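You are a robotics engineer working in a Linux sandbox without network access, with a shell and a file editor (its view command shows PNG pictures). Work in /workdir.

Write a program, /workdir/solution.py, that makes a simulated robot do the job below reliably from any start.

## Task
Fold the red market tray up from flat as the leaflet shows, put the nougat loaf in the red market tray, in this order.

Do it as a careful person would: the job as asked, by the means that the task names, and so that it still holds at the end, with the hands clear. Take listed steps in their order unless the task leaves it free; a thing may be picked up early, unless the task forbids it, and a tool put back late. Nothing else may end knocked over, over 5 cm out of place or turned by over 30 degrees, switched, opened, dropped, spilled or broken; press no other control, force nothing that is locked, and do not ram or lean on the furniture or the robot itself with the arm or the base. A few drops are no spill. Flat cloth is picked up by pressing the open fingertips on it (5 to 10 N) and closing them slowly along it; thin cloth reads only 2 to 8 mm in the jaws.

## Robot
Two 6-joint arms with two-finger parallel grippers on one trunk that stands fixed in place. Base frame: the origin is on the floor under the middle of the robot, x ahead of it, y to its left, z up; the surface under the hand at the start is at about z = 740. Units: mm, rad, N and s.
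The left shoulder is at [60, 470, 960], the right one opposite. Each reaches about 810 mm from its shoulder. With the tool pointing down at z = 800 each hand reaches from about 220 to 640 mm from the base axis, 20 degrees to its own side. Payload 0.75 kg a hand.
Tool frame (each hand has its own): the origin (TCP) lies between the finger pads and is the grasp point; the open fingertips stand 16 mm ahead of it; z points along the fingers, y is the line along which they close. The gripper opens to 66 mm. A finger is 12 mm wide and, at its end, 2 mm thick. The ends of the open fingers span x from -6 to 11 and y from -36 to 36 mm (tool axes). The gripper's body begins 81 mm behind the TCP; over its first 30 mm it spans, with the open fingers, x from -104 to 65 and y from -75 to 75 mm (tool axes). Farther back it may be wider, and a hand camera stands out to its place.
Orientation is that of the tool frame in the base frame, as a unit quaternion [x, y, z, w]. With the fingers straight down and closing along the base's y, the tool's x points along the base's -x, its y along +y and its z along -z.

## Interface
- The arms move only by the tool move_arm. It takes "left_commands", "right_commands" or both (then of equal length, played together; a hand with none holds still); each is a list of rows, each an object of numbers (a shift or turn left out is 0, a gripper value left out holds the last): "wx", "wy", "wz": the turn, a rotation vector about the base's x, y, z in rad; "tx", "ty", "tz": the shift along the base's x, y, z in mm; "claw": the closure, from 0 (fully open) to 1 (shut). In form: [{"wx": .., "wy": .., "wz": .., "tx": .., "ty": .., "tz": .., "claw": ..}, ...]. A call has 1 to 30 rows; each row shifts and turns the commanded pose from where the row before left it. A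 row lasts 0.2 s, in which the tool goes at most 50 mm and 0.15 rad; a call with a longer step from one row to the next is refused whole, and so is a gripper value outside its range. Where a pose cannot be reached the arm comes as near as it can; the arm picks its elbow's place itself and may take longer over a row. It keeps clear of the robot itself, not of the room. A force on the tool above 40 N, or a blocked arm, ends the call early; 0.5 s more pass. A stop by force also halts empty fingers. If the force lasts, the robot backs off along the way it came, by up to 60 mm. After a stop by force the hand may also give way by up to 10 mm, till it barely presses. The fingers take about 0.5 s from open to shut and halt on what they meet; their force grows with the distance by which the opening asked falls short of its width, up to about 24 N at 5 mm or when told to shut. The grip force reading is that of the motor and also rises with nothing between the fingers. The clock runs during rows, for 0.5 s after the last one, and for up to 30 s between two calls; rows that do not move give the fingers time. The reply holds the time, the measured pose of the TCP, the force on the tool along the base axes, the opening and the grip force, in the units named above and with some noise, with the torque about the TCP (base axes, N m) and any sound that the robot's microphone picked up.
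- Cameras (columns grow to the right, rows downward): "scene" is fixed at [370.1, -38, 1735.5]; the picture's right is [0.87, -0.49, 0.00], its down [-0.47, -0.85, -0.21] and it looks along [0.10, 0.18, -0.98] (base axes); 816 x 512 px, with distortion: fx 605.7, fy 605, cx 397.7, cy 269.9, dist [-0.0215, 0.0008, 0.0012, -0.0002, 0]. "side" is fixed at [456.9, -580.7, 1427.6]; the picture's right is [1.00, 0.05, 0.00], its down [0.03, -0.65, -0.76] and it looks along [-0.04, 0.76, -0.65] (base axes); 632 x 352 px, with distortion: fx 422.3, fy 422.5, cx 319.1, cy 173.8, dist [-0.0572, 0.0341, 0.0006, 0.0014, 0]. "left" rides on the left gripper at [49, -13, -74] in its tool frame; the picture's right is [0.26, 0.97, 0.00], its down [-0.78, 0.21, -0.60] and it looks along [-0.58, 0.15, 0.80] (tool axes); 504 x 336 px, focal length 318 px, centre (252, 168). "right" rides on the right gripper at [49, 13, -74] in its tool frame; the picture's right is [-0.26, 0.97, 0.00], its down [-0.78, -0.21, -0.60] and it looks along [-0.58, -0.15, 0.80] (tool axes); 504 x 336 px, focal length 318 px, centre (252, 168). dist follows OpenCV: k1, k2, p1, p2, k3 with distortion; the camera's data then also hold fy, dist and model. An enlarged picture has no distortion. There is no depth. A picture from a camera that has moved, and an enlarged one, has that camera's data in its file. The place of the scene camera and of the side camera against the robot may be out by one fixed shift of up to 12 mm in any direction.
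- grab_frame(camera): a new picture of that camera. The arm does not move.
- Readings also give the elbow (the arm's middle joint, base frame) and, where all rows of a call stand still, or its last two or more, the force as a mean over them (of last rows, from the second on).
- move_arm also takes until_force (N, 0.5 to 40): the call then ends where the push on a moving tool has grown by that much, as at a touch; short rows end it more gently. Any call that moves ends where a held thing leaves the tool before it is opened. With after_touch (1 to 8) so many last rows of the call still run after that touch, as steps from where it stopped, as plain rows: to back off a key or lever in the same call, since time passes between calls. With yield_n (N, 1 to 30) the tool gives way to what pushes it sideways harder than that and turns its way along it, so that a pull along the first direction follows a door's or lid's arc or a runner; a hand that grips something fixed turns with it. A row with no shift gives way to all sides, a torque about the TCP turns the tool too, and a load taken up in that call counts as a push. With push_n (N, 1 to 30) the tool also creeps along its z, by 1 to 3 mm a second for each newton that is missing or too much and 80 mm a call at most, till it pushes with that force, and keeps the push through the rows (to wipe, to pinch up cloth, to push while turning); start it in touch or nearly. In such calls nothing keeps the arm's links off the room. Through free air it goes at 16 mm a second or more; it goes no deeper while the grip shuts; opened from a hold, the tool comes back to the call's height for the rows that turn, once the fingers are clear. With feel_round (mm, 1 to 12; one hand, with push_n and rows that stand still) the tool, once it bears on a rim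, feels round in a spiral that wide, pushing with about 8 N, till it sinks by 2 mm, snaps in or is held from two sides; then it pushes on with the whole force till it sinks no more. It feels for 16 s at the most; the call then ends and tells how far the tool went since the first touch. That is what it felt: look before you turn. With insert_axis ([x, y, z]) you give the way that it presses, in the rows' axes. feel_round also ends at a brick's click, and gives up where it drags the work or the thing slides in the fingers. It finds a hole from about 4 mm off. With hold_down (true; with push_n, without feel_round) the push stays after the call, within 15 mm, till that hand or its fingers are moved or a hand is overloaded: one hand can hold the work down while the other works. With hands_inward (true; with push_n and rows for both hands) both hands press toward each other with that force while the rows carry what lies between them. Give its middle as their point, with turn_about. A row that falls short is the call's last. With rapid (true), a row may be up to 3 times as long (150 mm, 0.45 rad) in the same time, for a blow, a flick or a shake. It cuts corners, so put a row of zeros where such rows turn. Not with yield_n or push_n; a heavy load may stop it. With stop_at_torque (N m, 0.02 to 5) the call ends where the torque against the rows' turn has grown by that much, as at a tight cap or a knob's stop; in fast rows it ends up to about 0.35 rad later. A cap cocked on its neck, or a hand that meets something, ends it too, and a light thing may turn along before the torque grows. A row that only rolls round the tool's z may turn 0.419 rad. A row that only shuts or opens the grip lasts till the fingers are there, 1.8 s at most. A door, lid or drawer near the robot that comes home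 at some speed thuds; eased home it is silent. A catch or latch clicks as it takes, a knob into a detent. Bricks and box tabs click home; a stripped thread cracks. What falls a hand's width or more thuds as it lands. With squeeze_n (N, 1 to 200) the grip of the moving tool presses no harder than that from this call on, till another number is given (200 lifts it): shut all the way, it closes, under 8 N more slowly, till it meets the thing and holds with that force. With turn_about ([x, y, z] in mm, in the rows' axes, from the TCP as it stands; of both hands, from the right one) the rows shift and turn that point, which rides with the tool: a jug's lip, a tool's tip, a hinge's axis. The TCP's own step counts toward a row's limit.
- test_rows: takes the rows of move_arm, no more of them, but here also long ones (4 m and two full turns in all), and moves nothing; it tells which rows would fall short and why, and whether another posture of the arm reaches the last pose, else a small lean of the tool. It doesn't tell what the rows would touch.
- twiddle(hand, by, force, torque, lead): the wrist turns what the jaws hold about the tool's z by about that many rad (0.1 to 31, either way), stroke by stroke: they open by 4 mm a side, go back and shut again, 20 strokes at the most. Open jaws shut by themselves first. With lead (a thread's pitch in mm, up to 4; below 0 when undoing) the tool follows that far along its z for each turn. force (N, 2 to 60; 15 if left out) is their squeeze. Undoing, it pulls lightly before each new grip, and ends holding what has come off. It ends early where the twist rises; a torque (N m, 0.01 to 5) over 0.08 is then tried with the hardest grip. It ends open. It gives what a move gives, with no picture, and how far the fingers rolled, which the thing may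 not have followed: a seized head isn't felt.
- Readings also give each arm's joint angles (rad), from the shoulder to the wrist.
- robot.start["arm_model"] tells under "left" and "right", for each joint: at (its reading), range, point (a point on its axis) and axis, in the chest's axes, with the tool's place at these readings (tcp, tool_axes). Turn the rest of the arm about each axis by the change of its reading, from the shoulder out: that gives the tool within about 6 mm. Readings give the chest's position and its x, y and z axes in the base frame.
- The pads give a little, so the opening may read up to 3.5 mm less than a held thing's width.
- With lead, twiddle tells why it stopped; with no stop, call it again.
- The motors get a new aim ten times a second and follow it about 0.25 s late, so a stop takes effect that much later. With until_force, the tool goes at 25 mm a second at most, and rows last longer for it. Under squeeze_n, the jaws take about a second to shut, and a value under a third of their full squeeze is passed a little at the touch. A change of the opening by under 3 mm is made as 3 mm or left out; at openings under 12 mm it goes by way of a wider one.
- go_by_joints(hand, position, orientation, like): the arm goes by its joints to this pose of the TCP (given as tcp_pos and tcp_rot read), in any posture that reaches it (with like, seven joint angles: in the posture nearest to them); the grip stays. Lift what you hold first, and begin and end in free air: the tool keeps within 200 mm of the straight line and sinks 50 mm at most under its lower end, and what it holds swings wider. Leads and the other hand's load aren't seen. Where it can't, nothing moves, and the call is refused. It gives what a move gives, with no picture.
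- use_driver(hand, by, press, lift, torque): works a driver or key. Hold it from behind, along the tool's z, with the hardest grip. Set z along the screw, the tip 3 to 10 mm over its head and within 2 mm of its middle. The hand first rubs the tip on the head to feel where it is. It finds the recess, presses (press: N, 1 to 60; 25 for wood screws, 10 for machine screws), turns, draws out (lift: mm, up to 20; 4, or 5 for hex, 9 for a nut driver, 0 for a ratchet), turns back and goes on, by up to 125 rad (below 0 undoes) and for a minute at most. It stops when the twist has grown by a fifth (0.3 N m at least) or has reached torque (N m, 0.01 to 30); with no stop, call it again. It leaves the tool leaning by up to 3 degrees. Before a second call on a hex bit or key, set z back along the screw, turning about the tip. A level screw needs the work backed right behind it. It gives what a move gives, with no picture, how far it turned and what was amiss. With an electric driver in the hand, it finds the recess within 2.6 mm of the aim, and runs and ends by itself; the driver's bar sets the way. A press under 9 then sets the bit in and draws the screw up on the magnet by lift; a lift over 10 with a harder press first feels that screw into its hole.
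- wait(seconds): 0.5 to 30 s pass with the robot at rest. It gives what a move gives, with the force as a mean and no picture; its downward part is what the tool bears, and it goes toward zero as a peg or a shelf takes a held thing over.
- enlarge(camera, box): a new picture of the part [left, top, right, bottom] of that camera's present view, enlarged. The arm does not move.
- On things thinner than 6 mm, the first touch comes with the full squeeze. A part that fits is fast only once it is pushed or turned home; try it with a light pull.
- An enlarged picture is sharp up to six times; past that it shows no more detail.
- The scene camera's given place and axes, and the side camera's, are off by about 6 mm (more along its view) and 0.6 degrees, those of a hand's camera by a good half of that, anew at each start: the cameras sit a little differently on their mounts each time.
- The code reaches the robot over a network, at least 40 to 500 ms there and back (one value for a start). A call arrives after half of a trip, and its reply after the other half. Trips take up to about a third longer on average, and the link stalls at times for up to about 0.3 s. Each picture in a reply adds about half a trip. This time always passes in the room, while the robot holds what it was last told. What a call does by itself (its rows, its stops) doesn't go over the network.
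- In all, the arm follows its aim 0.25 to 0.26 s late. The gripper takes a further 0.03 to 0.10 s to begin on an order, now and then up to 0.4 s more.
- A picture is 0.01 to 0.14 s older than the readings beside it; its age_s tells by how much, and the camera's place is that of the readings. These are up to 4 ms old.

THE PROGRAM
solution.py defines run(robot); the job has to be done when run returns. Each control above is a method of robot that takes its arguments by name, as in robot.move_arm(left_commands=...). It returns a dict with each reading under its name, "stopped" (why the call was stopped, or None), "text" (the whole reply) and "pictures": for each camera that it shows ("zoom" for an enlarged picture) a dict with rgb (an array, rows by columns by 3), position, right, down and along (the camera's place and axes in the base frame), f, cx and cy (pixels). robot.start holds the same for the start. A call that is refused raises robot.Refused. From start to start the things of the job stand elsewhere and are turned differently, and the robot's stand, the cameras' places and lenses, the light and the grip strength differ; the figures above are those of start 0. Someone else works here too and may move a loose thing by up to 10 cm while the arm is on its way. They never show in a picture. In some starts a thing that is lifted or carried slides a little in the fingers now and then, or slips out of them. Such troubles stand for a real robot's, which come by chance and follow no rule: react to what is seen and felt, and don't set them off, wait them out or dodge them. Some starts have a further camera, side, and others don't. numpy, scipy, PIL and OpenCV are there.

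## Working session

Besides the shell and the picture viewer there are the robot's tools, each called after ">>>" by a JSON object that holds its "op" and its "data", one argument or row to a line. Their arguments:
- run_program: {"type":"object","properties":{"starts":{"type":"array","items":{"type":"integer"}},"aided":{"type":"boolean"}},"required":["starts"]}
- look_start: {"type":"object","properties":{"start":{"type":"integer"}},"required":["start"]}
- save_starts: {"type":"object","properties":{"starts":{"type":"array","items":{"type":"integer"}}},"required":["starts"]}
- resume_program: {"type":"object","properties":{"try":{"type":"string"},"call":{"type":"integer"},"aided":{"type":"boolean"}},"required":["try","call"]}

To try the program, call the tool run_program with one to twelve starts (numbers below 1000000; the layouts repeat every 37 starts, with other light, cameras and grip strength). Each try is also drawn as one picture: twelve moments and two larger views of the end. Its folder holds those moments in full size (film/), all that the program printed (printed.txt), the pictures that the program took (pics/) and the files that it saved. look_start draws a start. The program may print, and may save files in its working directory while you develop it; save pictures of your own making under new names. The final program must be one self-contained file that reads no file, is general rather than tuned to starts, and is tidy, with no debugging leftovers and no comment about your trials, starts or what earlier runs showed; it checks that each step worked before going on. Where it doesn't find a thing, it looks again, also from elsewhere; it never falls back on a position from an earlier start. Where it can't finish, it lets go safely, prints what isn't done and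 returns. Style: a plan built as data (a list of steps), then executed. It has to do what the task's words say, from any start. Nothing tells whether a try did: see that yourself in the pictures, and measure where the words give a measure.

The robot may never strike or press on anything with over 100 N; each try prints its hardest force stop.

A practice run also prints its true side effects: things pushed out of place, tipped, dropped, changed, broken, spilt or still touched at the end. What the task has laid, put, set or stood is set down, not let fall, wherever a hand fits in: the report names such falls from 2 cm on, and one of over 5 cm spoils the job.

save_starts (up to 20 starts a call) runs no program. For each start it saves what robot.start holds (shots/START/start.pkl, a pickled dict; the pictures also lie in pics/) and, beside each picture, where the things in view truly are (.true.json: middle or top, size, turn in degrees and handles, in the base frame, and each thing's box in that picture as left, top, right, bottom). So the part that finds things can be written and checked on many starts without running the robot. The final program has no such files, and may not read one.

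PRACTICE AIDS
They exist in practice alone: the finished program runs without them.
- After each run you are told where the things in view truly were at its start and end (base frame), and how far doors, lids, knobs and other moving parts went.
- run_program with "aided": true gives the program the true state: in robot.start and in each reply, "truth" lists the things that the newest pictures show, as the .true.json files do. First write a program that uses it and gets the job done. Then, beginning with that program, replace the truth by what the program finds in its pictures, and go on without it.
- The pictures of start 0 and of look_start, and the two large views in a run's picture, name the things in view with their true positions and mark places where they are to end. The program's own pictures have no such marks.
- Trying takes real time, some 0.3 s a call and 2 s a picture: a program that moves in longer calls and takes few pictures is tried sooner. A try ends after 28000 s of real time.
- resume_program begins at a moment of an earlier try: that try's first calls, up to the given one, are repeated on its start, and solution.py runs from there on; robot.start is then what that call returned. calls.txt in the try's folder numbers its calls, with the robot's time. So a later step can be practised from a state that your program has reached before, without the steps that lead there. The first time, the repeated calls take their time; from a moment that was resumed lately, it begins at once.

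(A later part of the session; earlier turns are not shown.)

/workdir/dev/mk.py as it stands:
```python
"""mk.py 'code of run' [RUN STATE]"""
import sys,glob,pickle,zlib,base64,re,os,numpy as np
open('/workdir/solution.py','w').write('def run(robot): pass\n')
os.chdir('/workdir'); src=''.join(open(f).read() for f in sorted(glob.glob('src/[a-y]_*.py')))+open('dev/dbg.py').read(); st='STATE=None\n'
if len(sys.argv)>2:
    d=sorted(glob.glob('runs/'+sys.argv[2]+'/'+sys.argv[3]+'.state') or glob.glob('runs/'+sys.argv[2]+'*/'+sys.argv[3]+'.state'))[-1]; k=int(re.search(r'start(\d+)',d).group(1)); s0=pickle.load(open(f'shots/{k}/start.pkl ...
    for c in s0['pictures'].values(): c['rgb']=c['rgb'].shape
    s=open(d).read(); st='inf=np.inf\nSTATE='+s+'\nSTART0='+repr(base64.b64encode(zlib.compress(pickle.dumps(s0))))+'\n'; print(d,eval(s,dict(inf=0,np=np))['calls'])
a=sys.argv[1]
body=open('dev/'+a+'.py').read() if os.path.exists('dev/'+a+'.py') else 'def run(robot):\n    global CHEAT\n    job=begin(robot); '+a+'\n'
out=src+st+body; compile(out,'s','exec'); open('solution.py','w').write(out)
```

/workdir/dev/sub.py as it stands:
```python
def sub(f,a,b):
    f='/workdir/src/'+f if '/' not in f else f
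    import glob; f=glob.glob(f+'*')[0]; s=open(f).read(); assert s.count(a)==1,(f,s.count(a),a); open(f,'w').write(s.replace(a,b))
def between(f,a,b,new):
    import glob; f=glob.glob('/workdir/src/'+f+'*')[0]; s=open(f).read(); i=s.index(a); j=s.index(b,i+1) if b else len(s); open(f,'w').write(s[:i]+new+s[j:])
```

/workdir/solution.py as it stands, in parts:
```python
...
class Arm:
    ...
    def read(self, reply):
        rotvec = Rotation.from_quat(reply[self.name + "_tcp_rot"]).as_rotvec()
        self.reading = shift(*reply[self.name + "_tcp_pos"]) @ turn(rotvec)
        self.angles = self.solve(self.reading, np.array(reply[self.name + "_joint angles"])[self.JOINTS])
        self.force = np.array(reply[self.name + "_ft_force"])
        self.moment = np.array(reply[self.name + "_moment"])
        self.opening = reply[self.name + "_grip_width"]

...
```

>>> {"op": "resume_program", "data": {
  "try": "077_start6",
  "call": 657,
  "aided": true
}}

```text
start 6: the program ran to its end; ended at 2039 s after 133 calls; force stops 0; side effects: none; picture: runs/079_start6/film.png
truly, at the start (base frame, mm): red market tray middle [328.0, 19.0, 741.0], turned -53.0 degrees; nougat loaf middle [451.0, -222.0, 757.0], turned -77.0 degrees; red market tray inside top [331.0, 21.0, 742.0], turned -53.0 degrees; red market tray back wall middle [388.0, 64.0, 741.0], turned to -0.0 degrees (shut 90.0, open 0.0); red market tray left back ear middle [320.0, 152.0, 741.0], turned to 0.0 degrees (shut 90.0, open 0.0); red market tray left outer wall middle [259.0, 110.0, 741.0], turned to 0.0 degrees (shut 90.0, open 0.0); red market tray left wall top middle [243.0, 130.0, 741.0], turned to -0.0 degrees (shut 90.0, open 0.0); red market tray right front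 ear middle [336.0, -114.0, 741.0], turned to 0.0 degrees (shut 90.0, open 0.0); red market tray front wall middle [268.0, -27.0, 741.0], turned to -0.0 degrees (shut 90.0, open 0.0); red market tray right inner wall middle [428.0, -113.0, 741.0], turned to -0.0 degrees (shut 90.0, open 0.0); red market tray right wall top middle [413.0, -93.0, 741.0], turned to -0.0 degrees (shut 90.0, open 0.0); red market tray left inner wall middle [228.0, 151.0, 741.0], turned to -0.0 degrees (shut 90.0, open 0.0); red market tray left front ear middle [202.0, 62.0, 741.0], turned to -0.0 degrees (shut 90.0, open 0.0); red market tray right back ear middle [454.0, -25.0, 741.0], turned to 0.0 degrees (shut 90.0, open 0.0); red market tray right outer wall middle [397.0, -72.0, 741.0], turned to 0.0 degrees (shut 90.0, open 0.0); leaflet middle [667.0, 81.0, 873.0], turned -73.0 degrees
truly, at the end (base frame, mm): red market tray middle [398.0, -51.0, 741.0], turned -91.0 degrees; nougat loaf middle [551.0, -256.0, 757.0], turned 0.0 degrees; red market tray inside top [402.0, -51.0, 742.0], turned -91.0 degrees; red market tray left wall top middle [400.0, 38.0, 788.0], turned to 87.8 degrees (shut 90.0, open 0.0); red market tray right wall top middle [396.0, -140.0, 788.0], turned to 90.8 degrees (shut 90.0, open 0.0); red market tray left front ear middle [371.0, 38.0, 763.0], turned to 89.4 degrees (shut 90.0, open 0.0); red market tray left outer wall middle [401.0, 40.0, 765.0], turned to 89.4 degrees (shut 90.0, open 0.0); red market tray left inner wall middle [400.0, 35.0, 765.0], turned to 91.3 degrees (shut 90.0, open 0.0); red market tray right front ear middle [366.0, -139.0, 763.0], turned to 89.5 degrees (shut 90.0, open 0.0); red market tray right outer wall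 middle [396.0, -142.0, 765.0], turned to 89.5 degrees (shut 90.0, open 0.0); red market tray left back ear middle [430.0, 37.0, 763.0], turned to 89.4 degrees (shut 90.0, open 0.0); red market tray right inner wall middle [396.0, -137.0, 765.0], turned to 89.6 degrees (shut 90.0, open 0.0); red market tray right back ear middle [426.0, -140.0, 763.0], turned to 89.4 degrees (shut 90.0, open 0.0); red market tray front wall middle [346.0, -50.0, 765.0], turned to 90.4 degrees (shut 90.0, open 0.0); red market tray back wall middle [450.0, -52.0, 765.0], turned to 90.0 degrees (shut 90.0, open 0.0); leaflet middle [667.0, 81.0, 873.0], turned -73.0 degrees
truly, parts that move: red market tray back wall turns from 90 (shut) to 0 (open) degrees: -0 at the start, -0 to 131.9 on the way, 90 at the end; red market tray left back ear turns from 90 (shut) to 0 (open) degrees: 0 at the start, 0 to 145.4 on the way, 89.4 at the end; red market tray left outer wall turns from 90 (shut) to 0 (open) degrees: 0 at the start, -8.2 to 90.6 on the way, 89.4 at the end; red market tray left wall top turns from 90 (shut) to 0 (open) degrees: -0 at the start, -0.7 to 136.6 on the way, 87.8 at the end; red market tray right front ear turns from 90 (shut) to 0 (open) degrees: 0 at the start, -2.5 to 140.5 on the way, 89.5 at the end; red market tray front wall turns from 90 (shut) to 0 (open) degrees: -0 at the start, -0 to 130.3 on the way, 90.4 at the end; red market tray right inner wall turns from 90 (shut) to 0 (open) degrees: -0 at the start, -1.1 to 108.1 on the way, 89.6 at the end; red market tray right wall top turns from 90 (shut) to 0 (open) degrees: -0 at the start, -0.5 to 133.8 on the way, 90.8 at the end
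finished @399,-55/88 w+=90 e++=90 e-+=90 w-=92 e+-=88 e--=91 o+=88 t+=63 i+=95 o-=90 t-=80 i-=94
```

```bash
cd /workdir && ls runs | tail -3 && dev/S 079 && dev/G 079 1 130 | grep -v "^   off" | sed -n 1,75p; grep -n -A4 '\["stopped"\]' src/a_core.py
```

```text
077_start8
078_start15
079_start6
079_start6 [7] to(392,-50,90) crease tuck tuck crease roll C2 
  [8] [9]
#### STEP 7 close the right end
 * to [392. -50. 90.]
 * move_tray left option 4 strain 0.61
 661 shut l e[0,-1,0] F[4,3,2] w0.8 | @409,56/90
 662 slide l e[1,1,1] F[5,4,2] w0.8 | @391,-49/90
 663 release l e[1,-1,-3] F[-6,-4,-2] w37.8 | @392,-51/90
LOOK 666 @393,-52/89 w+=91 e++=90 e-+=82 w-=89 e+-=90 e--=87 o+=89 t+=69 i+=94
 off [ 0.4 -0.6 -0.7] e-++7 e--+3 t+-20
 * hold left option 0 strain 0.59
 671 shut l e[0,-2,0] F[5,4,2] w0.8 | @395,-52/90
 672 hold l e[0,-2,0] F[1,2,7] w0.8 | 
LOOK 675 @395,-52/89 w+=91 e++=90 e-+=82 w-=89 e+-=90 e--=87 o+=89 t+=68 i+=94
 off [-0.2 0. -0.6] e-++7 e--+3 t+-20
 * crease_end right option 0 strain 0.62
 676 reach_under l e[1,0,-3] F[-1,0,-3] w0.8 | @393,-51/90 tilt1
 680 reach_under l e[2,0,0] F[1,2,12] w0.8 | o-=5 t-=2 i-=2
 681 f r e[-3,-1,0] F[-1,0,-4] w32.0 | o-=15 t-=50 i-=12
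 682 f r e[-2,-2,0] F[-2,3,2] w32.0 | t-=56
 683 f r e[-1,-1,1] F[-1,-1,2] w16.0 | o-=0 t-=26 i-=-1
 684 f r e[-1,0,0] F[-1,2,3] w16.0 | 
 685 shut r e[-1,1,-1] F[1,0,2] w0.0 | 
 686 release r e[-1,0,0] F[1,-4,-3] w30.0 | 
LOOK 689 @394,-51/89 w+=91 e++=90 e-+=82 w-=88 e+-=90 e--=87 o+=89 t+=67 i+=95 t-=15 i-=10
 off [-0.9 0.1 -0.7] e-++6 e--+3 t+-21 t--10 i-+11
 690 release l e[2,-2,-3] F[-6,-4,-3] w25.8 | 
LOOK 694 @394,-52/89 w+=91 e++=90 e-+=82 w-=89 e+-=90 e--=87 o+=89 t+=67 i+=95 t-=16 i-=10
 off [-0.1 -0.2 -0.7] e-++6 e--+3 t+-21 t--10 i-+11
 * hold left option 0 strain 0.59
 699 shut l e[-2,0,0] F[3,2,2] w0.8 | @394,-53/89
 700 hold l e[-1,0,0] F[1,1,6] w0.8 | 
LOOK 703 @393,-55/89 w+=92 e++=90 e-+=82 w-=88 e+-=90 e--=87 o+=90 t+=66 i+=95 t-=16 i-=10
 off [-1.5 -2.2 -0.1] e-++6 e--+3 t+-22 t--10 i-+11
 * tuck_ears right option 0 strain 0.31
 707 shut r e[0,1,-1] F[-1,1,4] w0.8 | e-+=81
 708 tuck_ears r e[-2,-6,0] r[0,-1,-5] F[-2,1,2] w1.0 | e-+=140 tilt4
 710 release r e[0,0,-1] F[0,0,-3] w19.8 | @390,-56/88 e-+=83 tilt1
LOOK 713 @391,-57/87 w+=91 e++=90 e-+=85 w-=89 e+-=90 e--=87 o+=89 t+=65 i+=95 t-=16 i-=10
 off [ 0.4 -0.5 -0.8] e--+3 t+-23 i++3 t--9 i-+11
 * tuck_ears right option 0 strain 0.42
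 717 shut r e[0,1,-1] F[1,-1,5] w0.8 | e--=88
 718 tuck_ears r e[0,2,-1] r[0,0,2] F[-6,6,1] w1.0 | w-=84 e--=145
 720 release r e[1,1,-2] F[1,0,-4] w19.8 | @392,-55/88 w-=87 e--=86
LOOK 723 @392,-56/88 w+=91 e++=90 e-+=85 w-=89 e+-=90 e--=90 o+=89 t+=65 i+=95 t-=16 i-=10
 off [-0.7 -0.2 -0.4] e--+4 t+-23 i++3 t--9 i-+11
 724 release l e[0,0,-3] F[-5,-4,-4] w25.8 | 
LOOK 728 @395,-56/88 w+=89 e++=90 e-+=85 w-=90 e+-=90 e--=90 o+=89 t+=64 i+=95 t-=17 i-=11
 off [ 1.1 -0.8 -0.9] e--+4 t+-23 i++3 t--9 i-+12
 * hold left option 0 strain 0.62
 733 shut l e[0,-1,-1] F[5,3,2] w0.8 | @395,-56/88 tilt1
 734 hold l e[0,-1,-1] F[2,2,9] w0.8 | tilt1
LOOK 737 @395,-56/88 w+=88 e++=90 e-+=85 w-=89 e+-=90 e--=90 o+=90 t+=64 i+=95 t-=16 i-=10
 off [-0.4 0.2 -0.4] e--+4 t+-24 i++4 t--10 i-+11
 * crease_end right option 0 strain 0.66
 738 reach_under l e[1,1,-4] F[-1,0,-4] w0.8 | @392,-55/88 tilt1
 742 reach_under l e[2,1,-1] F[4,3,12] w0.8 | @394,-53/88 o-=0 tilt1
 743 crease_end r e[0,0,0] F[0,0,-4] w22.0 | o-=9 t-=39 i-=4 tilt1
 744 crease_end r e[-2,0,0] F[-4,5,1] w22.0 | t-=58 i-=10 tilt1
 745 crease_end r e[-4,-2,1] F[-5,4,2] w22.0 | o-=6 t-=87 tilt1
 746 crease_end r e[-3,-3,3] F[-6,3,4] w22.0 | e-+=85 e--=89 o-=4 t-=109
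 747 crease_end r e[3,-4,10] F[-5,3,13] w21.5 | e-+=96 w-=88 e--=104 o-=6 t-=122
 748 crease_end r e[5,-6,11] F[-1,1,13] w21.5 | e-+=102 e--=116 o-=2 t-=132
 750 crease_end r e[-1,0,0] F[0,0,-4] w22.0 | e-+=83 e--=86 t-=77 i-=1 tilt1
LOOK 753 @394,-54/88 w+=88 e++=90 e-+=85 w-=91 e+-=90 e--=90 o+=90 t+=64 i+=95 o-=2 t-=77 i-=3
 off [-0.8 0.3 -0.3] e--+4 t+-24 i++4
## saved roll753 call 753 real 1098 sim 1967
 * roll_end right option 0 strain 0.54
 754 reach_under l e[2,0,-5] F[0,0,-5] w0.8 | tilt1
 758 reach_under l e[2,0,-1] F[2,2,11] w0.8 | w+=89 e--=86 o-=15
 759 f r e[0,-2,-1] F[0,-1,-5] w66.0 | e-+=85 o-=42 tilt1
 760 f r e[-1,-2,-2] F[-1,-1,-5] w66.0 | e-+=87 o-=60 tilt1
 761 roll_end l e[2,0,-1] F[3,3,8] w0.8 | 
 762 f r e[-2,-2,-1] F[-2,3,-3] w66.0 | e--=88 o-=70
 763 f r e[-2,-3,-1] F[-1,0,-3] w66.0 | e-+=89 o-=81
 764 f r e[-3,-4,0] F[-5,3,3] w66.0 | e--=90 o-=90
 765 f r e[-1,-3,1] F[-1,-2,2] w42.0 | @399,-50/90 w+=90 o-=88
300:            if self.take(self.robot.move_arm(**commands, **options))["stopped"]:
301-                for arm in paths:
302-                    arm.command, arm.aim = arm.reading, arm.tool
303-                return False
304-        if free:
```

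```bash
cd /workdir && python3 - <<'E'
exec(open('dev/sub.py').read())
sub('a_','''                for arm in paths:
                    arm.command, arm.aim = arm.reading, arm.tool
''','''                for arm in self.arms.values():          # a stop resets the commands of both arms
                    arm.command, arm.aim = arm.reading, arm.tool
''')
E
python3 dev/mk.py 'play(job)'; wc -l solution.py
```

```text
1733 solution.py
```

>>> {"op": "run_program", "data": {
  "starts": [12,31,20,10,18,19],
  "aided": true
}}

```text
start 12: the program ran to its end; ended at 1182 s after 447 calls; force stops 0; side effects: none; picture: runs/080_start12/film.png
truly, at the start (base frame, mm): red market tray middle [376.0, 142.0, 741.0], turned -114.0 degrees; nougat loaf middle [464.0, -132.0, 757.0], turned -154.0 degrees; red market tray inside top [380.0, 140.0, 742.0], turned -114.0 degrees; red market tray left outer wall middle [423.0, 246.0, 741.0], turned to 0.0 degrees (shut 90.0, open 0.0); red market tray left wall top middle [434.0, 270.0, 741.0], turned to -0.0 degrees (shut 90.0, open 0.0); red market tray left inner wall middle [444.0, 293.0, 741.0], turned to -0.0 degrees (shut 90.0, open 0.0); red market tray left front ear middle [354.0, 273.0, 741.0], turned to -0.0 degrees (shut 90.0, open 0.0); red market tray left back ear middle [489.0, 212.0, 741.0], turned to 0.0 degrees (shut 90.0, open 0.0); red market tray front wall middle [307.0, 173.0, 741.0], turned to -0.0 degrees (shut 90.0, open 0.0); red market tray back wall middle [445.0, 111.0, 741.0], turned to -0.0 degrees (shut 90.0, open 0.0); red market tray right inner wall middle [308.0, -9.0, 741.0], turned to -0.0 degrees (shut 90.0, open 0.0); red market tray right wall top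 middle [319.0, 14.0, 741.0], turned to -0.0 degrees (shut 90.0, open 0.0); red market tray right outer wall middle [329.0, 37.0, 741.0], turned to 0.0 degrees (shut 90.0, open 0.0); red market tray right front ear middle [263.0, 71.0, 741.0], turned to 0.0 degrees (shut 90.0, open 0.0); leaflet middle [722.0, 238.0, 873.0], turned -78.0 degrees; red market tray right back ear middle [398.0, 10.0, 741.0], turned to 0.0 degrees (shut 90.0, open 0.0)
truly, at the end (base frame, mm): red market tray middle [379.0, -55.0, 741.0], turned -91.0 degrees; nougat loaf middle [380.0, -59.0, 759.0], turned -91.0 degrees; red market tray inside top [383.0, -55.0, 742.0], turned -91.0 degrees; red market tray right wall top middle [378.0, -144.0, 788.0], turned to 89.2 degrees (shut 90.0, open 0.0); red market tray right front ear middle [349.0, -143.0, 762.0], turned to 89.5 degrees (shut 90.0, open 0.0); red market tray right outer wall middle [378.0, -146.0, 765.0], turned to 89.4 degrees (shut 90.0, open 0.0); red market tray right inner wall middle [378.0, -141.0, 765.0], turned to 90.8 degrees (shut 90.0, open 0.0); red market tray right back ear middle [408.0, -144.0, 763.0], turned to 89.4 degrees (shut 90.0, open 0.0); red market tray front wall middle [328.0, -54.0, 764.0], turned to 91.0 degrees (shut 90.0, open 0.0); red market tray left wall top middle [381.0, 34.0, 788.0], turned to 89.0 degrees (shut 90.0, open 0.0); red market tray back wall middle [432.0, -56.0, 764.0], turned to 89.3 degrees (shut 90.0, open 0.0); red market tray left front ear middle [351.0, 34.0, 762.0], turned to 89.5 degrees (shut 90.0, open 0.0); red market tray left outer wall middle [381.0, 36.0, 765.0], turned to 89.4 degrees (shut 90.0, open 0.0)
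truly, parts that move: red market tray left outer wall turns from 90 (shut) to 0 (open) degrees: 0 at the start, -4.7 to 90.7 on the way, 89.4 at the end; red market tray left wall top turns from 90 (shut) to 0 (open) degrees: -0 at the start, -1 to 145.7 on the way, 89 at the end; red market tray left inner wall turns from 90 (shut) to 0 (open) degrees: -0 at the start, -1.1 to 119.1 on the way, 90.4 at the end; red market tray left front ear turns from 90 (shut) to 0 (open) degrees: -0 at the start, -0 to 142.2 on the way, 89.5 at the end; red market tray left back ear turns from 90 (shut) to 0 (open) degrees: 0 at the start, 0 to 144.5 on the way, 89.4 at the end; red market tray front wall turns from 90 (shut) to 0 (open) degrees: -0 at the start, -0.1 to 130.3 on the way, 91 at the end; red market tray back wall turns from 90 (shut) to 0 (open) degrees: -0 at the start, -0 to 131.8 on the way, 89.3 at the end; red market tray right inner wall turns from 90 (shut) to 0 (open) degrees: -0 at the start, -0.2 to 105.2 on the way, 90.8 at the end
move the loaf out of the way: missed the loaf
finished @381,-54/89 w+=93 e++=88 e-+=90 w-=90 e+-=90 e--=90 o+=87 t+=65 i+=95 o-=90 t-=84 i-=94

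start 31: the program ran to its end; ended at 1193 s after 449 calls; force stops 1, the hardest at 40 N; side effects: none; picture: runs/080_start31/film.png
truly, at the start (base frame, mm): red market tray middle [303.0, 160.0, 741.0], turned 92.0 degrees; nougat loaf middle [395.0, -249.0, 757.0], turned -75.0 degrees; red market tray inside top [299.0, 160.0, 742.0], turned 92.0 degrees; red market tray right front ear middle [374.0, 273.0, 741.0], turned to 0.0 degrees (shut 90.0, open 0.0); red market tray right outer wall middle [300.0, 275.0, 741.0], turned to 0.0 degrees (shut 90.0, open 0.0); red market tray right wall top middle [299.0, 301.0, 741.0], turned to -0.0 degrees (shut 90.0, open 0.0); red market tray front wall middle [378.0, 162.0, 741.0], turned to -0.0 degrees (shut 90.0, open 0.0); red market tray right inner wall middle [298.0, 326.0, 741.0], turned to -0.0 degrees (shut 90.0, open 0.0); leaflet middle [592.0, 135.0, 873.0], turned -80.0 degrees; red market tray left inner wall middle [307.0, -5.0, 741.0], turned to -0.0 degrees (shut 90.0, open 0.0); red market tray left wall top middle [307.0, 20.0, 741.0], turned to -0.0 degrees (shut 90.0, open 0.0); red market tray left front ear middle [380.0, 52.0, 741.0], turned to -0.0 degrees (shut 90.0, open 0.0); red market tray right back ear middle [226.0, 269.0, 741.0], turned to 0.0 degrees (shut 90.0, open 0.0); red market tray left outer wall middle [306.0, 46.0, 741.0], turned to 0.0 degrees (shut 90.0, open 0.0); red market tray back wall middle [227.0, 158.0, 741.0], turned to -0.0 degrees (shut 90.0, open 0.0); red market tray left back ear middle [232.0, 48.0, 741.0], turned to 0.0 degrees (shut 90.0, open 0.0)
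truly, at the end (base frame, mm): red market tray middle [390.0, -46.0, 741.0], turned 90.0 degrees; nougat loaf middle [390.0, -47.0, 759.0], turned -90.0 degrees; red market tray inside top [386.0, -46.0, 742.0], turned 90.0 degrees; red market tray left wall top middle [390.0, -135.0, 788.0], turned to 88.5 degrees (shut 90.0, open 0.0); red market tray left back ear middle [360.0, -135.0, 763.0], turned to 89.5 degrees (shut 90.0, open 0.0); red market tray left outer wall middle [390.0, -137.0, 765.0], turned to 89.4 degrees (shut 90.0, open 0.0); red market tray left inner wall middle [390.0, -132.0, 765.0], turned to 91.5 degrees (shut 90.0, open 0.0); red market tray left front ear middle [420.0, -135.0, 763.0], turned to 89.4 degrees (shut 90.0, open 0.0); red market tray back wall middle [338.0, -46.0, 764.0], turned to 90.5 degrees (shut 90.0, open 0.0); red market tray right wall top middle [390.0, 43.0, 788.0], turned to 88.3 degrees (shut 90.0, open 0.0); leaflet middle [592.0, 135.0, 873.0], turned -80.0 degrees; red market tray right back ear middle [361.0, 43.0, 763.0], turned to 89.4 degrees (shut 90.0, open 0.0); red market tray right outer wall middle [390.0, 45.0, 765.0], turned to 89.4 degrees (shut 90.0, open 0.0)
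truly, parts that move: red market tray right front ear turns from 90 (shut) to 0 (open) degrees: 0 at the start, 0 to 145.3 on the way, 89.4 at the end; red market tray right outer wall turns from 90 (shut) to 0 (open) degrees: 0 at the start, -0.3 to 90.6 on the way, 89.4 at the end; red market tray right wall top turns from 90 (shut) to 0 (open) degrees: -0 at the start, -0 to 137.8 on the way, 88.3 at the end; red market tray front wall turns from 90 (shut) to 0 (open) degrees: -0 at the start, -0 to 131.8 on the way, 89.2 at the end; red market tray right inner wall turns from 90 (shut) to 0 (open) degrees: -0 at the start, -0 to 117.2 on the way, 90.8 at the end; red market tray left inner wall turns from 90 (shut) to 0 (open) degrees: -0 at the start, -0.6 to 106.5 on the way, 91.5 at the end; red market tray left wall top turns from 90 (shut) to 0 (open) degrees: -0 at the start, -0.7 to 140.4 on the way, 88.5 at the end; red market tray left front ear turns from 90 (shut) to 0 (open) degrees: -0 at the start, -0.7 to 146.3 on the way, 89.4 at the end
finished @394,-52/90 w+=92 e++=90 e-+=90 w-=90 e+-=90 e--=90 o+=88 t+=65 i+=95 o-=90 t-=81 i-=94

start 20: the program ran to its end; ended at 1385 s after 511 calls; force stops 0; side effects: none; picture: runs/080_start20/film.png
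truly, at the start (base frame, mm): red market tray middle [295.0, 176.0, 741.0], turned -104.0 degrees; nougat loaf middle [408.0, -107.0, 757.0], turned -6.0 degrees; red market tray inside top [299.0, 175.0, 742.0], turned -104.0 degrees; red market tray left wall top middle [330.0, 312.0, 741.0], turned to -0.0 degrees (shut 90.0, open 0.0); red market tray left outer wall middle [323.0, 287.0, 741.0], turned to 0.0 degrees (shut 90.0, open 0.0); red market tray left inner wall middle [336.0, 336.0, 741.0], turned to -0.0 degrees (shut 90.0, open 0.0); red market tray left back ear middle [394.0, 265.0, 741.0], turned to 0.0 degrees (shut 90.0, open 0.0); red market tray left front ear middle [251.0, 302.0, 741.0], turned to -0.0 degrees (shut 90.0, open 0.0); red market tray right back ear middle [339.0, 50.0, 741.0], turned to 0.0 degrees (shut 90.0, open 0.0); red market tray right inner wall middle [254.0, 15.0, 741.0], turned to -0.0 degrees (shut 90.0, open 0.0); red market tray right wall top middle [260.0, 40.0, 741.0], turned to -0.0 degrees (shut 90.0, open 0.0); red market tray back wall middle [368.0, 157.0, 741.0], turned to -0.0 degrees (shut 90.0, open 0.0); red market tray right outer wall middle [266.0, 65.0, 741.0], turned to 0.0 degrees (shut 90.0, open 0.0); red market tray front wall middle [222.0, 195.0, 741.0], turned to -0.0 degrees (shut 90.0, open 0.0); leaflet middle [604.0, 266.0, 873.0], turned -95.0 degrees; red market tray right front ear middle [196.0, 87.0, 741.0], turned to 0.0 degrees (shut 90.0, open 0.0)
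truly, at the end (base frame, mm): red market tray middle [395.0, -50.0, 741.0], turned -94.0 degrees; nougat loaf middle [395.0, -51.0, 759.0], turned 87.0 degrees; red market tray inside top [399.0, -51.0, 742.0], turned -94.0 degrees; red market tray right wall top middle [389.0, -139.0, 788.0], turned to 93.5 degrees (shut 90.0, open 0.0); red market tray right front ear middle [359.0, -137.0, 763.0], turned to 89.5 degrees (shut 90.0, open 0.0); red market tray right outer wall middle [389.0, -141.0, 765.0], turned to 89.4 degrees (shut 90.0, open 0.0); red market tray right inner wall middle [389.0, -136.0, 765.0], turned to 86.5 degrees (shut 90.0, open 0.0); leaflet middle [604.0, 266.0, 873.0], turned -95.0 degrees; red market tray right back ear middle [419.0, -141.0, 763.0], turned to 89.4 degrees (shut 90.0, open 0.0); red market tray front wall middle [343.0, -47.0, 764.0], turned to 90.5 degrees (shut 90.0, open 0.0); red market tray left wall top middle [400.0, 38.0, 788.0], turned to 87.6 degrees (shut 90.0, open 0.0); red market tray back wall middle [447.0, -54.0, 764.0], turned to 89.2 degrees (shut 90.0, open 0.0); red market tray left front ear middle [371.0, 40.0, 763.0], turned to 89.4 degrees (shut 90.0, open 0.0)
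truly, parts that move: red market tray left wall top turns from 90 (shut) to 0 (open) degrees: -0 at the start, -1 to 146.6 on the way, 87.6 at the end; red market tray left outer wall turns from 90 (shut) to 0 (open) degrees: 0 at the start, -4.6 to 90.6 on the way, 89.4 at the end; red market tray left inner wall turns from 90 (shut) to 0 (open) degrees: -0 at the start, -1 to 118.4 on the way, 91.6 at the end; red market tray left back ear turns from 90 (shut) to 0 (open) degrees: 0 at the start, 0 to 146.5 on the way, 89.4 at the end; red market tray left front ear turns from 90 (shut) to 0 (open) degrees: -0 at the start, -0 to 143.8 on the way, 89.4 at the end; red market tray right back ear turns from 90 (shut) to 0 (open) degrees: 0 at the start, -1.1 to 146.1 on the way, 89.4 at the end; red market tray right inner wall turns from 90 (shut) to 0 (open) degrees: -0 at the start, -3.9 to 107.7 on the way, 86.5 at the end; red market tray right wall top turns from 90 (shut) to 0 (open) degrees: -0 at the start, -4.2 to 123.8 on the way, 93.5 at the end
move the loaf out of the way: missed the loaf
finished @394,-48/87 w+=91 e++=86 e-+=89 w-=92 e+-=85 e--=90 o+=95 t+=62 i+=95 o-=88 t-=68 i-=94

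start 10: the program ran to its end; ended at 1217 s after 457 calls; force stops 0; side effects: none; picture: runs/080_start10/film.png
truly, at the start (base frame, mm): red market tray middle [281.0, 128.0, 741.0], turned 98.0 degrees; nougat loaf middle [425.0, -168.0, 757.0], turned -6.0 degrees; red market tray inside top [277.0, 127.0, 742.0], turned 98.0 degrees; red market tray left inner wall middle [305.0, -36.0, 741.0], turned to -0.0 degrees (shut 90.0, open 0.0); red market tray right front ear middle [338.0, 248.0, 741.0], turned to 0.0 degrees (shut 90.0, open 0.0); red market tray left wall top middle [301.0, -11.0, 741.0], turned to -0.0 degrees (shut 90.0, open 0.0); red market tray front wall middle [356.0, 139.0, 741.0], turned to -0.0 degrees (shut 90.0, open 0.0); red market tray left outer wall middle [297.0, 14.0, 741.0], turned to 0.0 degrees (shut 90.0, open 0.0); red market tray left back ear middle [224.0, 7.0, 741.0], turned to 0.0 degrees (shut 90.0, open 0.0); red market tray right outer wall middle [264.0, 241.0, 741.0], turned to 0.0 degrees (shut 90.0, open 0.0); red market tray right wall top middle [261.0, 267.0, 741.0], turned to -0.0 degrees (shut 90.0, open 0.0); red market tray right inner wall middle [257.0, 292.0, 741.0], turned to -0.0 degrees (shut 90.0, open 0.0); red market tray left front ear middle [370.0, 29.0, 741.0], turned to -0.0 degrees (shut 90.0, open 0.0); leaflet middle [620.0, 134.0, 873.0], turned -86.0 degrees; red market tray right back ear middle [192.0, 227.0, 741.0], turned to 0.0 degrees (shut 90.0, open 0.0); red market tray back wall middle [206.0, 117.0, 741.0], turned to -0.0 degrees (shut 90.0, open 0.0)
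truly, at the end (base frame, mm): red market tray middle [401.0, -55.0, 741.0], turned 88.0 degrees; nougat loaf middle [400.0, -65.0, 759.0], turned -92.0 degrees; red market tray inside top [397.0, -55.0, 742.0], turned 88.0 degrees; red market tray left wall top middle [398.0, -144.0, 788.0], turned to 92.7 degrees (shut 90.0, open 0.0); red market tray left back ear middle [368.0, -143.0, 763.0], turned to 89.5 degrees (shut 90.0, open 0.0); red market tray left outer wall middle [398.0, -146.0, 765.0], turned to 89.4 degrees (shut 90.0, open 0.0); red market tray left inner wall middle [398.0, -142.0, 765.0], turned to 87.4 degrees (shut 90.0, open 0.0); red market tray left front ear middle [428.0, -145.0, 763.0], turned to 89.4 degrees (shut 90.0, open 0.0); red market tray back wall middle [349.0, -54.0, 764.0], turned to 90.4 degrees (shut 90.0, open 0.0); red market tray right wall top middle [404.0, 33.0, 788.0], turned to 87.6 degrees (shut 90.0, open 0.0); leaflet middle [620.0, 134.0, 873.0], turned -86.0 degrees; red market tray right back ear middle [374.0, 34.0, 763.0], turned to 89.4 degrees (shut 90.0, open 0.0); red market tray right outer wall middle [404.0, 36.0, 765.0], turned to 89.4 degrees (shut 90.0, open 0.0)
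truly, parts that move: red market tray left inner wall turns from 90 (shut) to 0 (open) degrees: -0 at the start, -0.6 to 104.7 on the way, 87.4 at the end; red market tray right front ear turns from 90 (shut) to 0 (open) degrees: 0 at the start, 0 to 147.1 on the way, 89.4 at the end; red market tray left wall top turns from 90 (shut) to 0 (open) degrees: -0 at the start, -0.2 to 138.5 on the way, 92.7 at the end; red market tray front wall turns from 90 (shut) to 0 (open) degrees: -0 at the start, -0.2 to 131.8 on the way, 89.2 at the end; red market tray left outer wall turns from 90 (shut) to 0 (open) degrees: 0 at the start, -6.1 to 90.5 on the way, 89.4 at the end; red market tray left back ear turns from 90 (shut) to 0 (open) degrees: 0 at the start, -2.3 to 145 on the way, 89.5 at the end; red market tray right outer wall turns from 90 (shut) to 0 (open) degrees: 0 at the start, -7.5 to 90.6 on the way, 89.4 at the end; red market tray right wall top turns from 90 (shut) to 0 (open) degrees: -0 at the start, -0.1 to 127.8 on the way, 87.6 at the end
finished @397,-54/89 w+=92 e++=90 e-+=90 w-=90 e+-=90 e--=91 o+=85 t+=65 i+=95 o-=93 t-=84 i-=94

start 18: the program ran to its end; ended at 1294 s after 463 calls; force stops 1, the hardest at 40 N; side effects: none; picture: runs/080_start18/film.png
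truly, at the start (base frame, mm): red market tray middle [473.0, 57.0, 741.0], turned -62.0 degrees; nougat loaf middle [422.0, -140.0, 757.0], turned -167.0 degrees; red market tray inside top [476.0, 59.0, 742.0], turned -62.0 degrees; red market tray right front ear middle [460.0, -76.0, 741.0], turned to 0.0 degrees (shut 90.0, open 0.0); red market tray right wall top middle [539.0, -67.0, 741.0], turned to -0.0 degrees (shut 90.0, open 0.0); red market tray front wall middle [406.0, 21.0, 741.0], turned to -0.0 degrees (shut 90.0, open 0.0); red market tray right inner wall middle [551.0, -89.0, 741.0], turned to -0.0 degrees (shut 90.0, open 0.0); red market tray right outer wall middle [527.0, -44.0, 741.0], turned to 0.0 degrees (shut 90.0, open 0.0); red market tray left inner wall middle [395.0, 203.0, 741.0], turned to -0.0 degrees (shut 90.0, open 0.0); red market tray left wall top middle [406.0, 180.0, 741.0], turned to -0.0 degrees (shut 90.0, open 0.0); red market tray left outer wall middle [419.0, 158.0, 741.0], turned to 0.0 degrees (shut 90.0, open 0.0); red market tray left front ear middle [355.0, 119.0, 741.0], turned to -0.0 degrees (shut 90.0, open 0.0); red market tray right back ear middle [590.0, -6.0, 741.0], turned to 0.0 degrees (shut 90.0, open 0.0); red market tray left back ear middle [486.0, 189.0, 741.0], turned to 0.0 degrees (shut 90.0, open 0.0); red market tray back wall middle [539.0, 93.0, 741.0], turned to -0.0 degrees (shut 90.0, open 0.0); leaflet middle [751.0, 62.0, 873.0], turned -81.0 degrees
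truly, at the end (base frame, mm): red market tray middle [384.0, -47.0, 741.0], turned -89.0 degrees; nougat loaf middle [387.0, -53.0, 759.0], turned 91.0 degrees; red market tray inside top [388.0, -47.0, 742.0], turned -89.0 degrees; red market tray right wall top middle [385.0, -135.0, 788.0], turned to 90.9 degrees (shut 90.0, open 0.0); red market tray right front ear middle [356.0, -136.0, 762.0], turned to 89.5 degrees (shut 90.0, open 0.0); red market tray right outer wall middle [385.0, -138.0, 765.0], turned to 89.4 degrees (shut 90.0, open 0.0); red market tray right inner wall middle [385.0, -133.0, 765.0], turned to 89.1 degrees (shut 90.0, open 0.0); red market tray right back ear middle [415.0, -135.0, 763.0], turned to 89.4 degrees (shut 90.0, open 0.0); red market tray front wall middle [333.0, -47.0, 764.0], turned to 90.9 degrees (shut 90.0, open 0.0); red market tray left wall top middle [383.0, 42.0, 788.0], turned to 87.7 degrees (shut 90.0, open 0.0); red market tray left front ear middle [354.0, 42.0, 762.0], turned to 89.5 degrees (shut 90.0, open 0.0); red market tray left outer wall middle [383.0, 44.0, 765.0], turned to 89.4 degrees (shut 90.0, open 0.0); red market tray left inner wall middle [383.0, 39.0, 765.0], turned to 91.5 degrees (shut 90.0, open 0.0); red market tray back wall middle [437.0, -46.0, 764.0], turned to 89.3 degrees (shut 90.0, open 0.0)
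truly, parts that move: red market tray right front ear turns from 90 (shut) to 0 (open) degrees: 0 at the start, -1.4 to 140.8 on the way, 89.5 at the end; red market tray right wall top turns from 90 (shut) to 0 (open) degrees: -0 at the start, -0.8 to 140.3 on the way, 90.9 at the end; red market tray front wall turns from 90 (shut) to 0 (open) degrees: -0 at the start, -0.2 to 130.4 on the way, 90.9 at the end; red market tray right inner wall turns from 90 (shut) to 0 (open) degrees: -0 at the start, -0.1 to 106.1 on the way, 89.1 at the end; red market tray right outer wall turns from 90 (shut) to 0 (open) degrees: 0 at the start, -8.2 to 90.5 on the way, 89.4 at the end; red market tray left inner wall turns from 90 (shut) to 0 (open) degrees: -0 at the start, -0 to 119.1 on the way, 91.5 at the end; red market tray left wall top turns from 90 (shut) to 0 (open) degrees: -0 at the start, -0 to 137.5 on the way, 87.7 at the end; red market tray left outer wall turns from 90 (shut) to 0 (open) degrees: 0 at the start, -5.1 to 90.6 on the way, 89.4 at the end
finished @386,-50/90 w+=92 e++=89 e-+=90 w-=91 e+-=90 e--=91 o+=87 t+=65 i+=95 o-=93 t-=79 i-=94

start 19: the program ran to its end; ended at 1158 s after 452 calls; force stops 0; side effects: none; picture: runs/080_start19/film.png
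truly, at the start (base frame, mm): red market tray middle [459.0, 73.0, 741.0], turned -93.0 degrees; nougat loaf middle [440.0, -218.0, 757.0], turned 73.0 degrees; red market tray inside top [463.0, 73.0, 742.0], turned -93.0 degrees; red market tray right inner wall middle [450.0, -92.0, 741.0], turned to -0.0 degrees (shut 90.0, open 0.0); red market tray right wall top middle [452.0, -67.0, 741.0], turned to -0.0 degrees (shut 90.0, open 0.0); red market tray right front ear middle [379.0, -33.0, 741.0], turned to 0.0 degrees (shut 90.0, open 0.0); red market tray right outer wall middle [453.0, -41.0, 741.0], turned to 0.0 degrees (shut 90.0, open 0.0); red market tray front wall middle [384.0, 77.0, 741.0], turned to -0.0 degrees (shut 90.0, open 0.0); red market tray left front ear middle [392.0, 188.0, 741.0], turned to -0.0 degrees (shut 90.0, open 0.0); red market tray right back ear middle [527.0, -42.0, 741.0], turned to 0.0 degrees (shut 90.0, open 0.0); red market tray left outer wall middle [466.0, 187.0, 741.0], turned to 0.0 degrees (shut 90.0, open 0.0); red market tray left wall top middle [467.0, 213.0, 741.0], turned to -0.0 degrees (shut 90.0, open 0.0); red market tray left inner wall middle [468.0, 239.0, 741.0], turned to -0.0 degrees (shut 90.0, open 0.0); red market tray back wall middle [535.0, 69.0, 741.0], turned to -0.0 degrees (shut 90.0, open 0.0); red market tray left back ear middle [539.0, 180.0, 741.0], turned to 0.0 degrees (shut 90.0, open 0.0); leaflet middle [690.0, 200.0, 873.0], turned -84.0 degrees
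truly, at the end (base frame, mm): red market tray middle [384.0, -57.0, 741.0], turned -91.0 degrees; nougat loaf middle [383.0, -55.0, 759.0], turned -90.0 degrees; red market tray inside top [388.0, -57.0, 742.0], turned -91.0 degrees; red market tray right wall top middle [382.0, -145.0, 788.0], turned to 91.8 degrees (shut 90.0, open 0.0); red market tray right front ear middle [353.0, -145.0, 762.0], turned to 89.5 degrees (shut 90.0, open 0.0); red market tray right outer wall middle [382.0, -148.0, 765.0], turned to 89.4 degrees (shut 90.0, open 0.0); red market tray right inner wall middle [382.0, -143.0, 765.0], turned to 88.2 degrees (shut 90.0, open 0.0); red market tray right back ear middle [412.0, -146.0, 763.0], turned to 89.4 degrees (shut 90.0, open 0.0); red market tray front wall middle [332.0, -56.0, 764.0], turned to 90.9 degrees (shut 90.0, open 0.0); red market tray left wall top middle [386.0, 32.0, 788.0], turned to 88.7 degrees (shut 90.0, open 0.0); red market tray back wall middle [436.0, -58.0, 764.0], turned to 89.3 degrees (shut 90.0, open 0.0); red market tray left front ear middle [356.0, 32.0, 762.0], turned to 89.5 degrees (shut 90.0, open 0.0)
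truly, parts that move: red market tray right inner wall turns from 90 (shut) to 0 (open) degrees: -0 at the start, -0.1 to 88.7 on the way, 88.2 at the end; red market tray right wall top turns from 90 (shut) to 0 (open) degrees: -0 at the start, -0.7 to 137 on the way, 91.8 at the end; red market tray right front ear turns from 90 (shut) to 0 (open) degrees: 0 at the start, -1.2 to 142.8 on the way, 89.5 at the end; red market tray right outer wall turns from 90 (shut) to 0 (open) degrees: 0 at the start, -7.7 to 90.6 on the way, 89.4 at the end; red market tray front wall turns from 90 (shut) to 0 (open) degrees: -0 at the start, -0.2 to 130.6 on the way, 90.9 at the end; red market tray left front ear turns from 90 (shut) to 0 (open) degrees: -0 at the start, -0 to 144 on the way, 89.5 at the end; red market tray right back ear turns from 90 (shut) to 0 (open) degrees: 0 at the start, -1.1 to 144.8 on the way, 89.4 at the end; red market tray left outer wall turns from 90 (shut) to 0 (open) degrees: 0 at the start, -5.4 to 90.8 on the way, 89.4 at the end
finished @387,-54/90 w+=93 e++=86 e-+=91 w-=90 e+-=90 e--=90 o+=86 t+=65 i+=96 o-=93 t-=80 i-=94
```

```bash
cd /workdir && rm -rf dev/src_080 && cp -r src dev/src_080; dev/S 080 60; for s in 31 18; do grep -B7 -A6 "force on the tool" runs/080_start$s/log.txt | sed 's/  */ /g' | cut -c1-160; echo; done
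```

```text
080_start10 
  [0] [1] slide 
  [2] pinch to(280,300,99) to(280,300,100,3) lift bend [3] to(392,230,90) pinch to(406,300,80) lift to(420,195,100) bend 
  [4] to(406,-50,90) tuck tuck [5] to(378,90,90) tuck tuck [6] crease roll C2 [7] to(392,-50,90) crease roll C2 
  [8] [9] [10] [11] slide
080_start12 
  [0] [1] slide slide 
  [2] pinch to(350,125,65,8) lift to(350,300,66,3) bend [3] pinch lift to(448,300,100) bend 
  [4] to(392,-50,90) tuck tuck [5] to(406,90,90) tuck {off  e++-11} tuck {off  e++-11} {off  e++-11} [6] {off  e++-11} crease {off  e++-11} roll C2 [7] to(378,-50,90) crease roll C2 
  [8] [9] [10] [11] slide
080_start18 
  [0] [1] slide 
  [2] to(368,300,118,2) pinch pinch lift to(298,300,85,6) bend [3] pinch <138 stopped in row 8 (left hand): the force on the tool passed i> to(466,300,80) lift to(466,300,100) bend 
  [4] to(396,-50,90) tuck tuck [5] to(410,90,90) tuck tuck [6] crease roll C2 [7] to(382,-50,90) crease roll C2 
  [8] [9] [10] [11] slide
080_start19 
  [0] [1] slide 
  [2] to(326,300,87,1) pinch lift bend [3] to(466,300,90) pinch pinch pinch lift bend 
  [4] to(396,-50,90) tuck tuck [5] to(410,90,90) tuck tuck [6] crease roll C2 [7] to(382,-50,90) crease roll C2 
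  [8] [9] [10] [11] slide
080_start20 
  [0] [1] slide slide 
  [2] pinch to(294,300,75,5) lift bend [3] pinch to(406,300,80) lift to(420,230,90) bend {off  e+++12} 
  [4] to(406,-50,90) {off  e+++12} {off  e+++12} tuck {off  e+++12} tuck {off  e+++12} {off  e+++12} [5] to(364,90,90) {off  e+++11} {off  e+++11} tuck tuck [6] crease roll C2 [7] to(392,-50,90) crease tuck tuck crease roll C2 {off [4.3, 5.3, 0.8] } 
  [8] [9] [10] [11] slide
080_start31 
  [0] [1] slide 
  [2] pinch to(280,195,91,3) lift bend [3] to(378,125,90) pinch to(378,300,100) lift to(420,125,100) bend {off  e-++12} 
  [4] to(392,-50,90) {off  e-++12} {off  e-++12} tuck tuck [5] to(378,20,90) tuck tuck [6] crease roll C2 [7] crease roll <393 stopped in row 2 (left hand): the force on the tool passed i> C2 {off [0.9, 5.2, 0.1] } 
  [8] [9] [10] to(392,-50,90) [11] slide
 386 follow<roll_end r e[3,0,3] r[-1,-1,1] F[-5,4,3] w23.8 | i-=43
 387 follow<roll_end r e[5,0,6] r[-1,-1,1] F[4,-1,7] w17.3 | i-=54
 388 follow<roll_end r e[7,0,7] r[-1,-1,1] F[-1,2,7] w17.3 | 
 389 follow<roll_end r e[9,1,8] r[-1,-1,1] F[5,-1,8] w17.6 | 
 390 squeeze_end<roll_end r e[7,1,3] r[0,-1,1] F[10,-5,-1] w15.5 | t-=100 i-=62
 391 squeeze_end<roll_end r e[7,2,3] r[0,-1,1] F[8,-4,-3] w15.5 | 
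 392 squeeze_end<roll_end r e[5,2,2] r[0,0,1] F[6,-4,-1] w22.7 | i-=60
 TEXT 393 stopped in row 2 (left hand): the force on the tool passed its limit at 40 N (the readings are from after the stop); the commanded pose is now the mea
 393 squeeze_end<roll_end r e[0,0,0] r[0,0,0] F[3,-2,0] w5.4 | w+=89 t-=74 i-=106
 394 stroke_end<roll_end r e[2,1,3] r[0,0,1] F[1,0,1] w5.8 | 
 TEXT 395 heard: click, click
 395 stroke_end<roll_end r e[3,1,5] r[0,-1,1] F[0,1,11] w6.1 | t-=89 i-=92
 396 stroke_end<roll_end r e[2,-1,4] r[0,-1,0] F[-1,1,0] w14.0 | 
 397 stroke_end<roll_end r e[1,1,3] r[0,0,0] F[1,0,-3] w14.0 | 

 off [-0.3 1.4 -0.2] 
## saved s2 call 134 real 337 sim 397
#### STEP 3 raise the second long wall
 * pinch_ear left option 1 strain 0.91
 135 travel<approach l e[0,3,-2] r[0,0,0] F[0,-1,2] w66.0 | 
 136 approach<pinch_ear l e[1,2,0] r[0,0,0] F[1,0,3] w66.0 | 
 137 approach<pinch_ear l e[0,2,1] r[0,0,0] F[0,-2,3] w66.0 | 
 TEXT 138 stopped in row 8 (left hand): the force on the tool passed its limit at 40 N (the readings are from after the stop); the commanded pose is now the mea
 138 pinch_ear<raise_wall l e[0,0,0] r[0,0,0] F[-1,0,5] w65.8 | 
 139 pinch_ear<raise_wall l e[0,2,2] r[0,0,0] F[1,4,4] w66.0 | 
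 140 pinch_ear<raise_wall l e[2,1,1] r[0,0,-1] F[3,3,8] w45.0 | @349,290/81
 141 pinch_ear<raise_wall l e[0,2,2] r[0,1,2] F[5,4,26] w43.8 | @351,290/82 e++=44
 142 let_up<pinch_ear l e[-2,-4,6] r[0,0,-1] F[1,0,-4] w65.8 | @351,286/82 e++=17
 144 travel<watch l e[0,-3,6] r[-1,1,0] F[0,-1,-4] w65.8 | 
```

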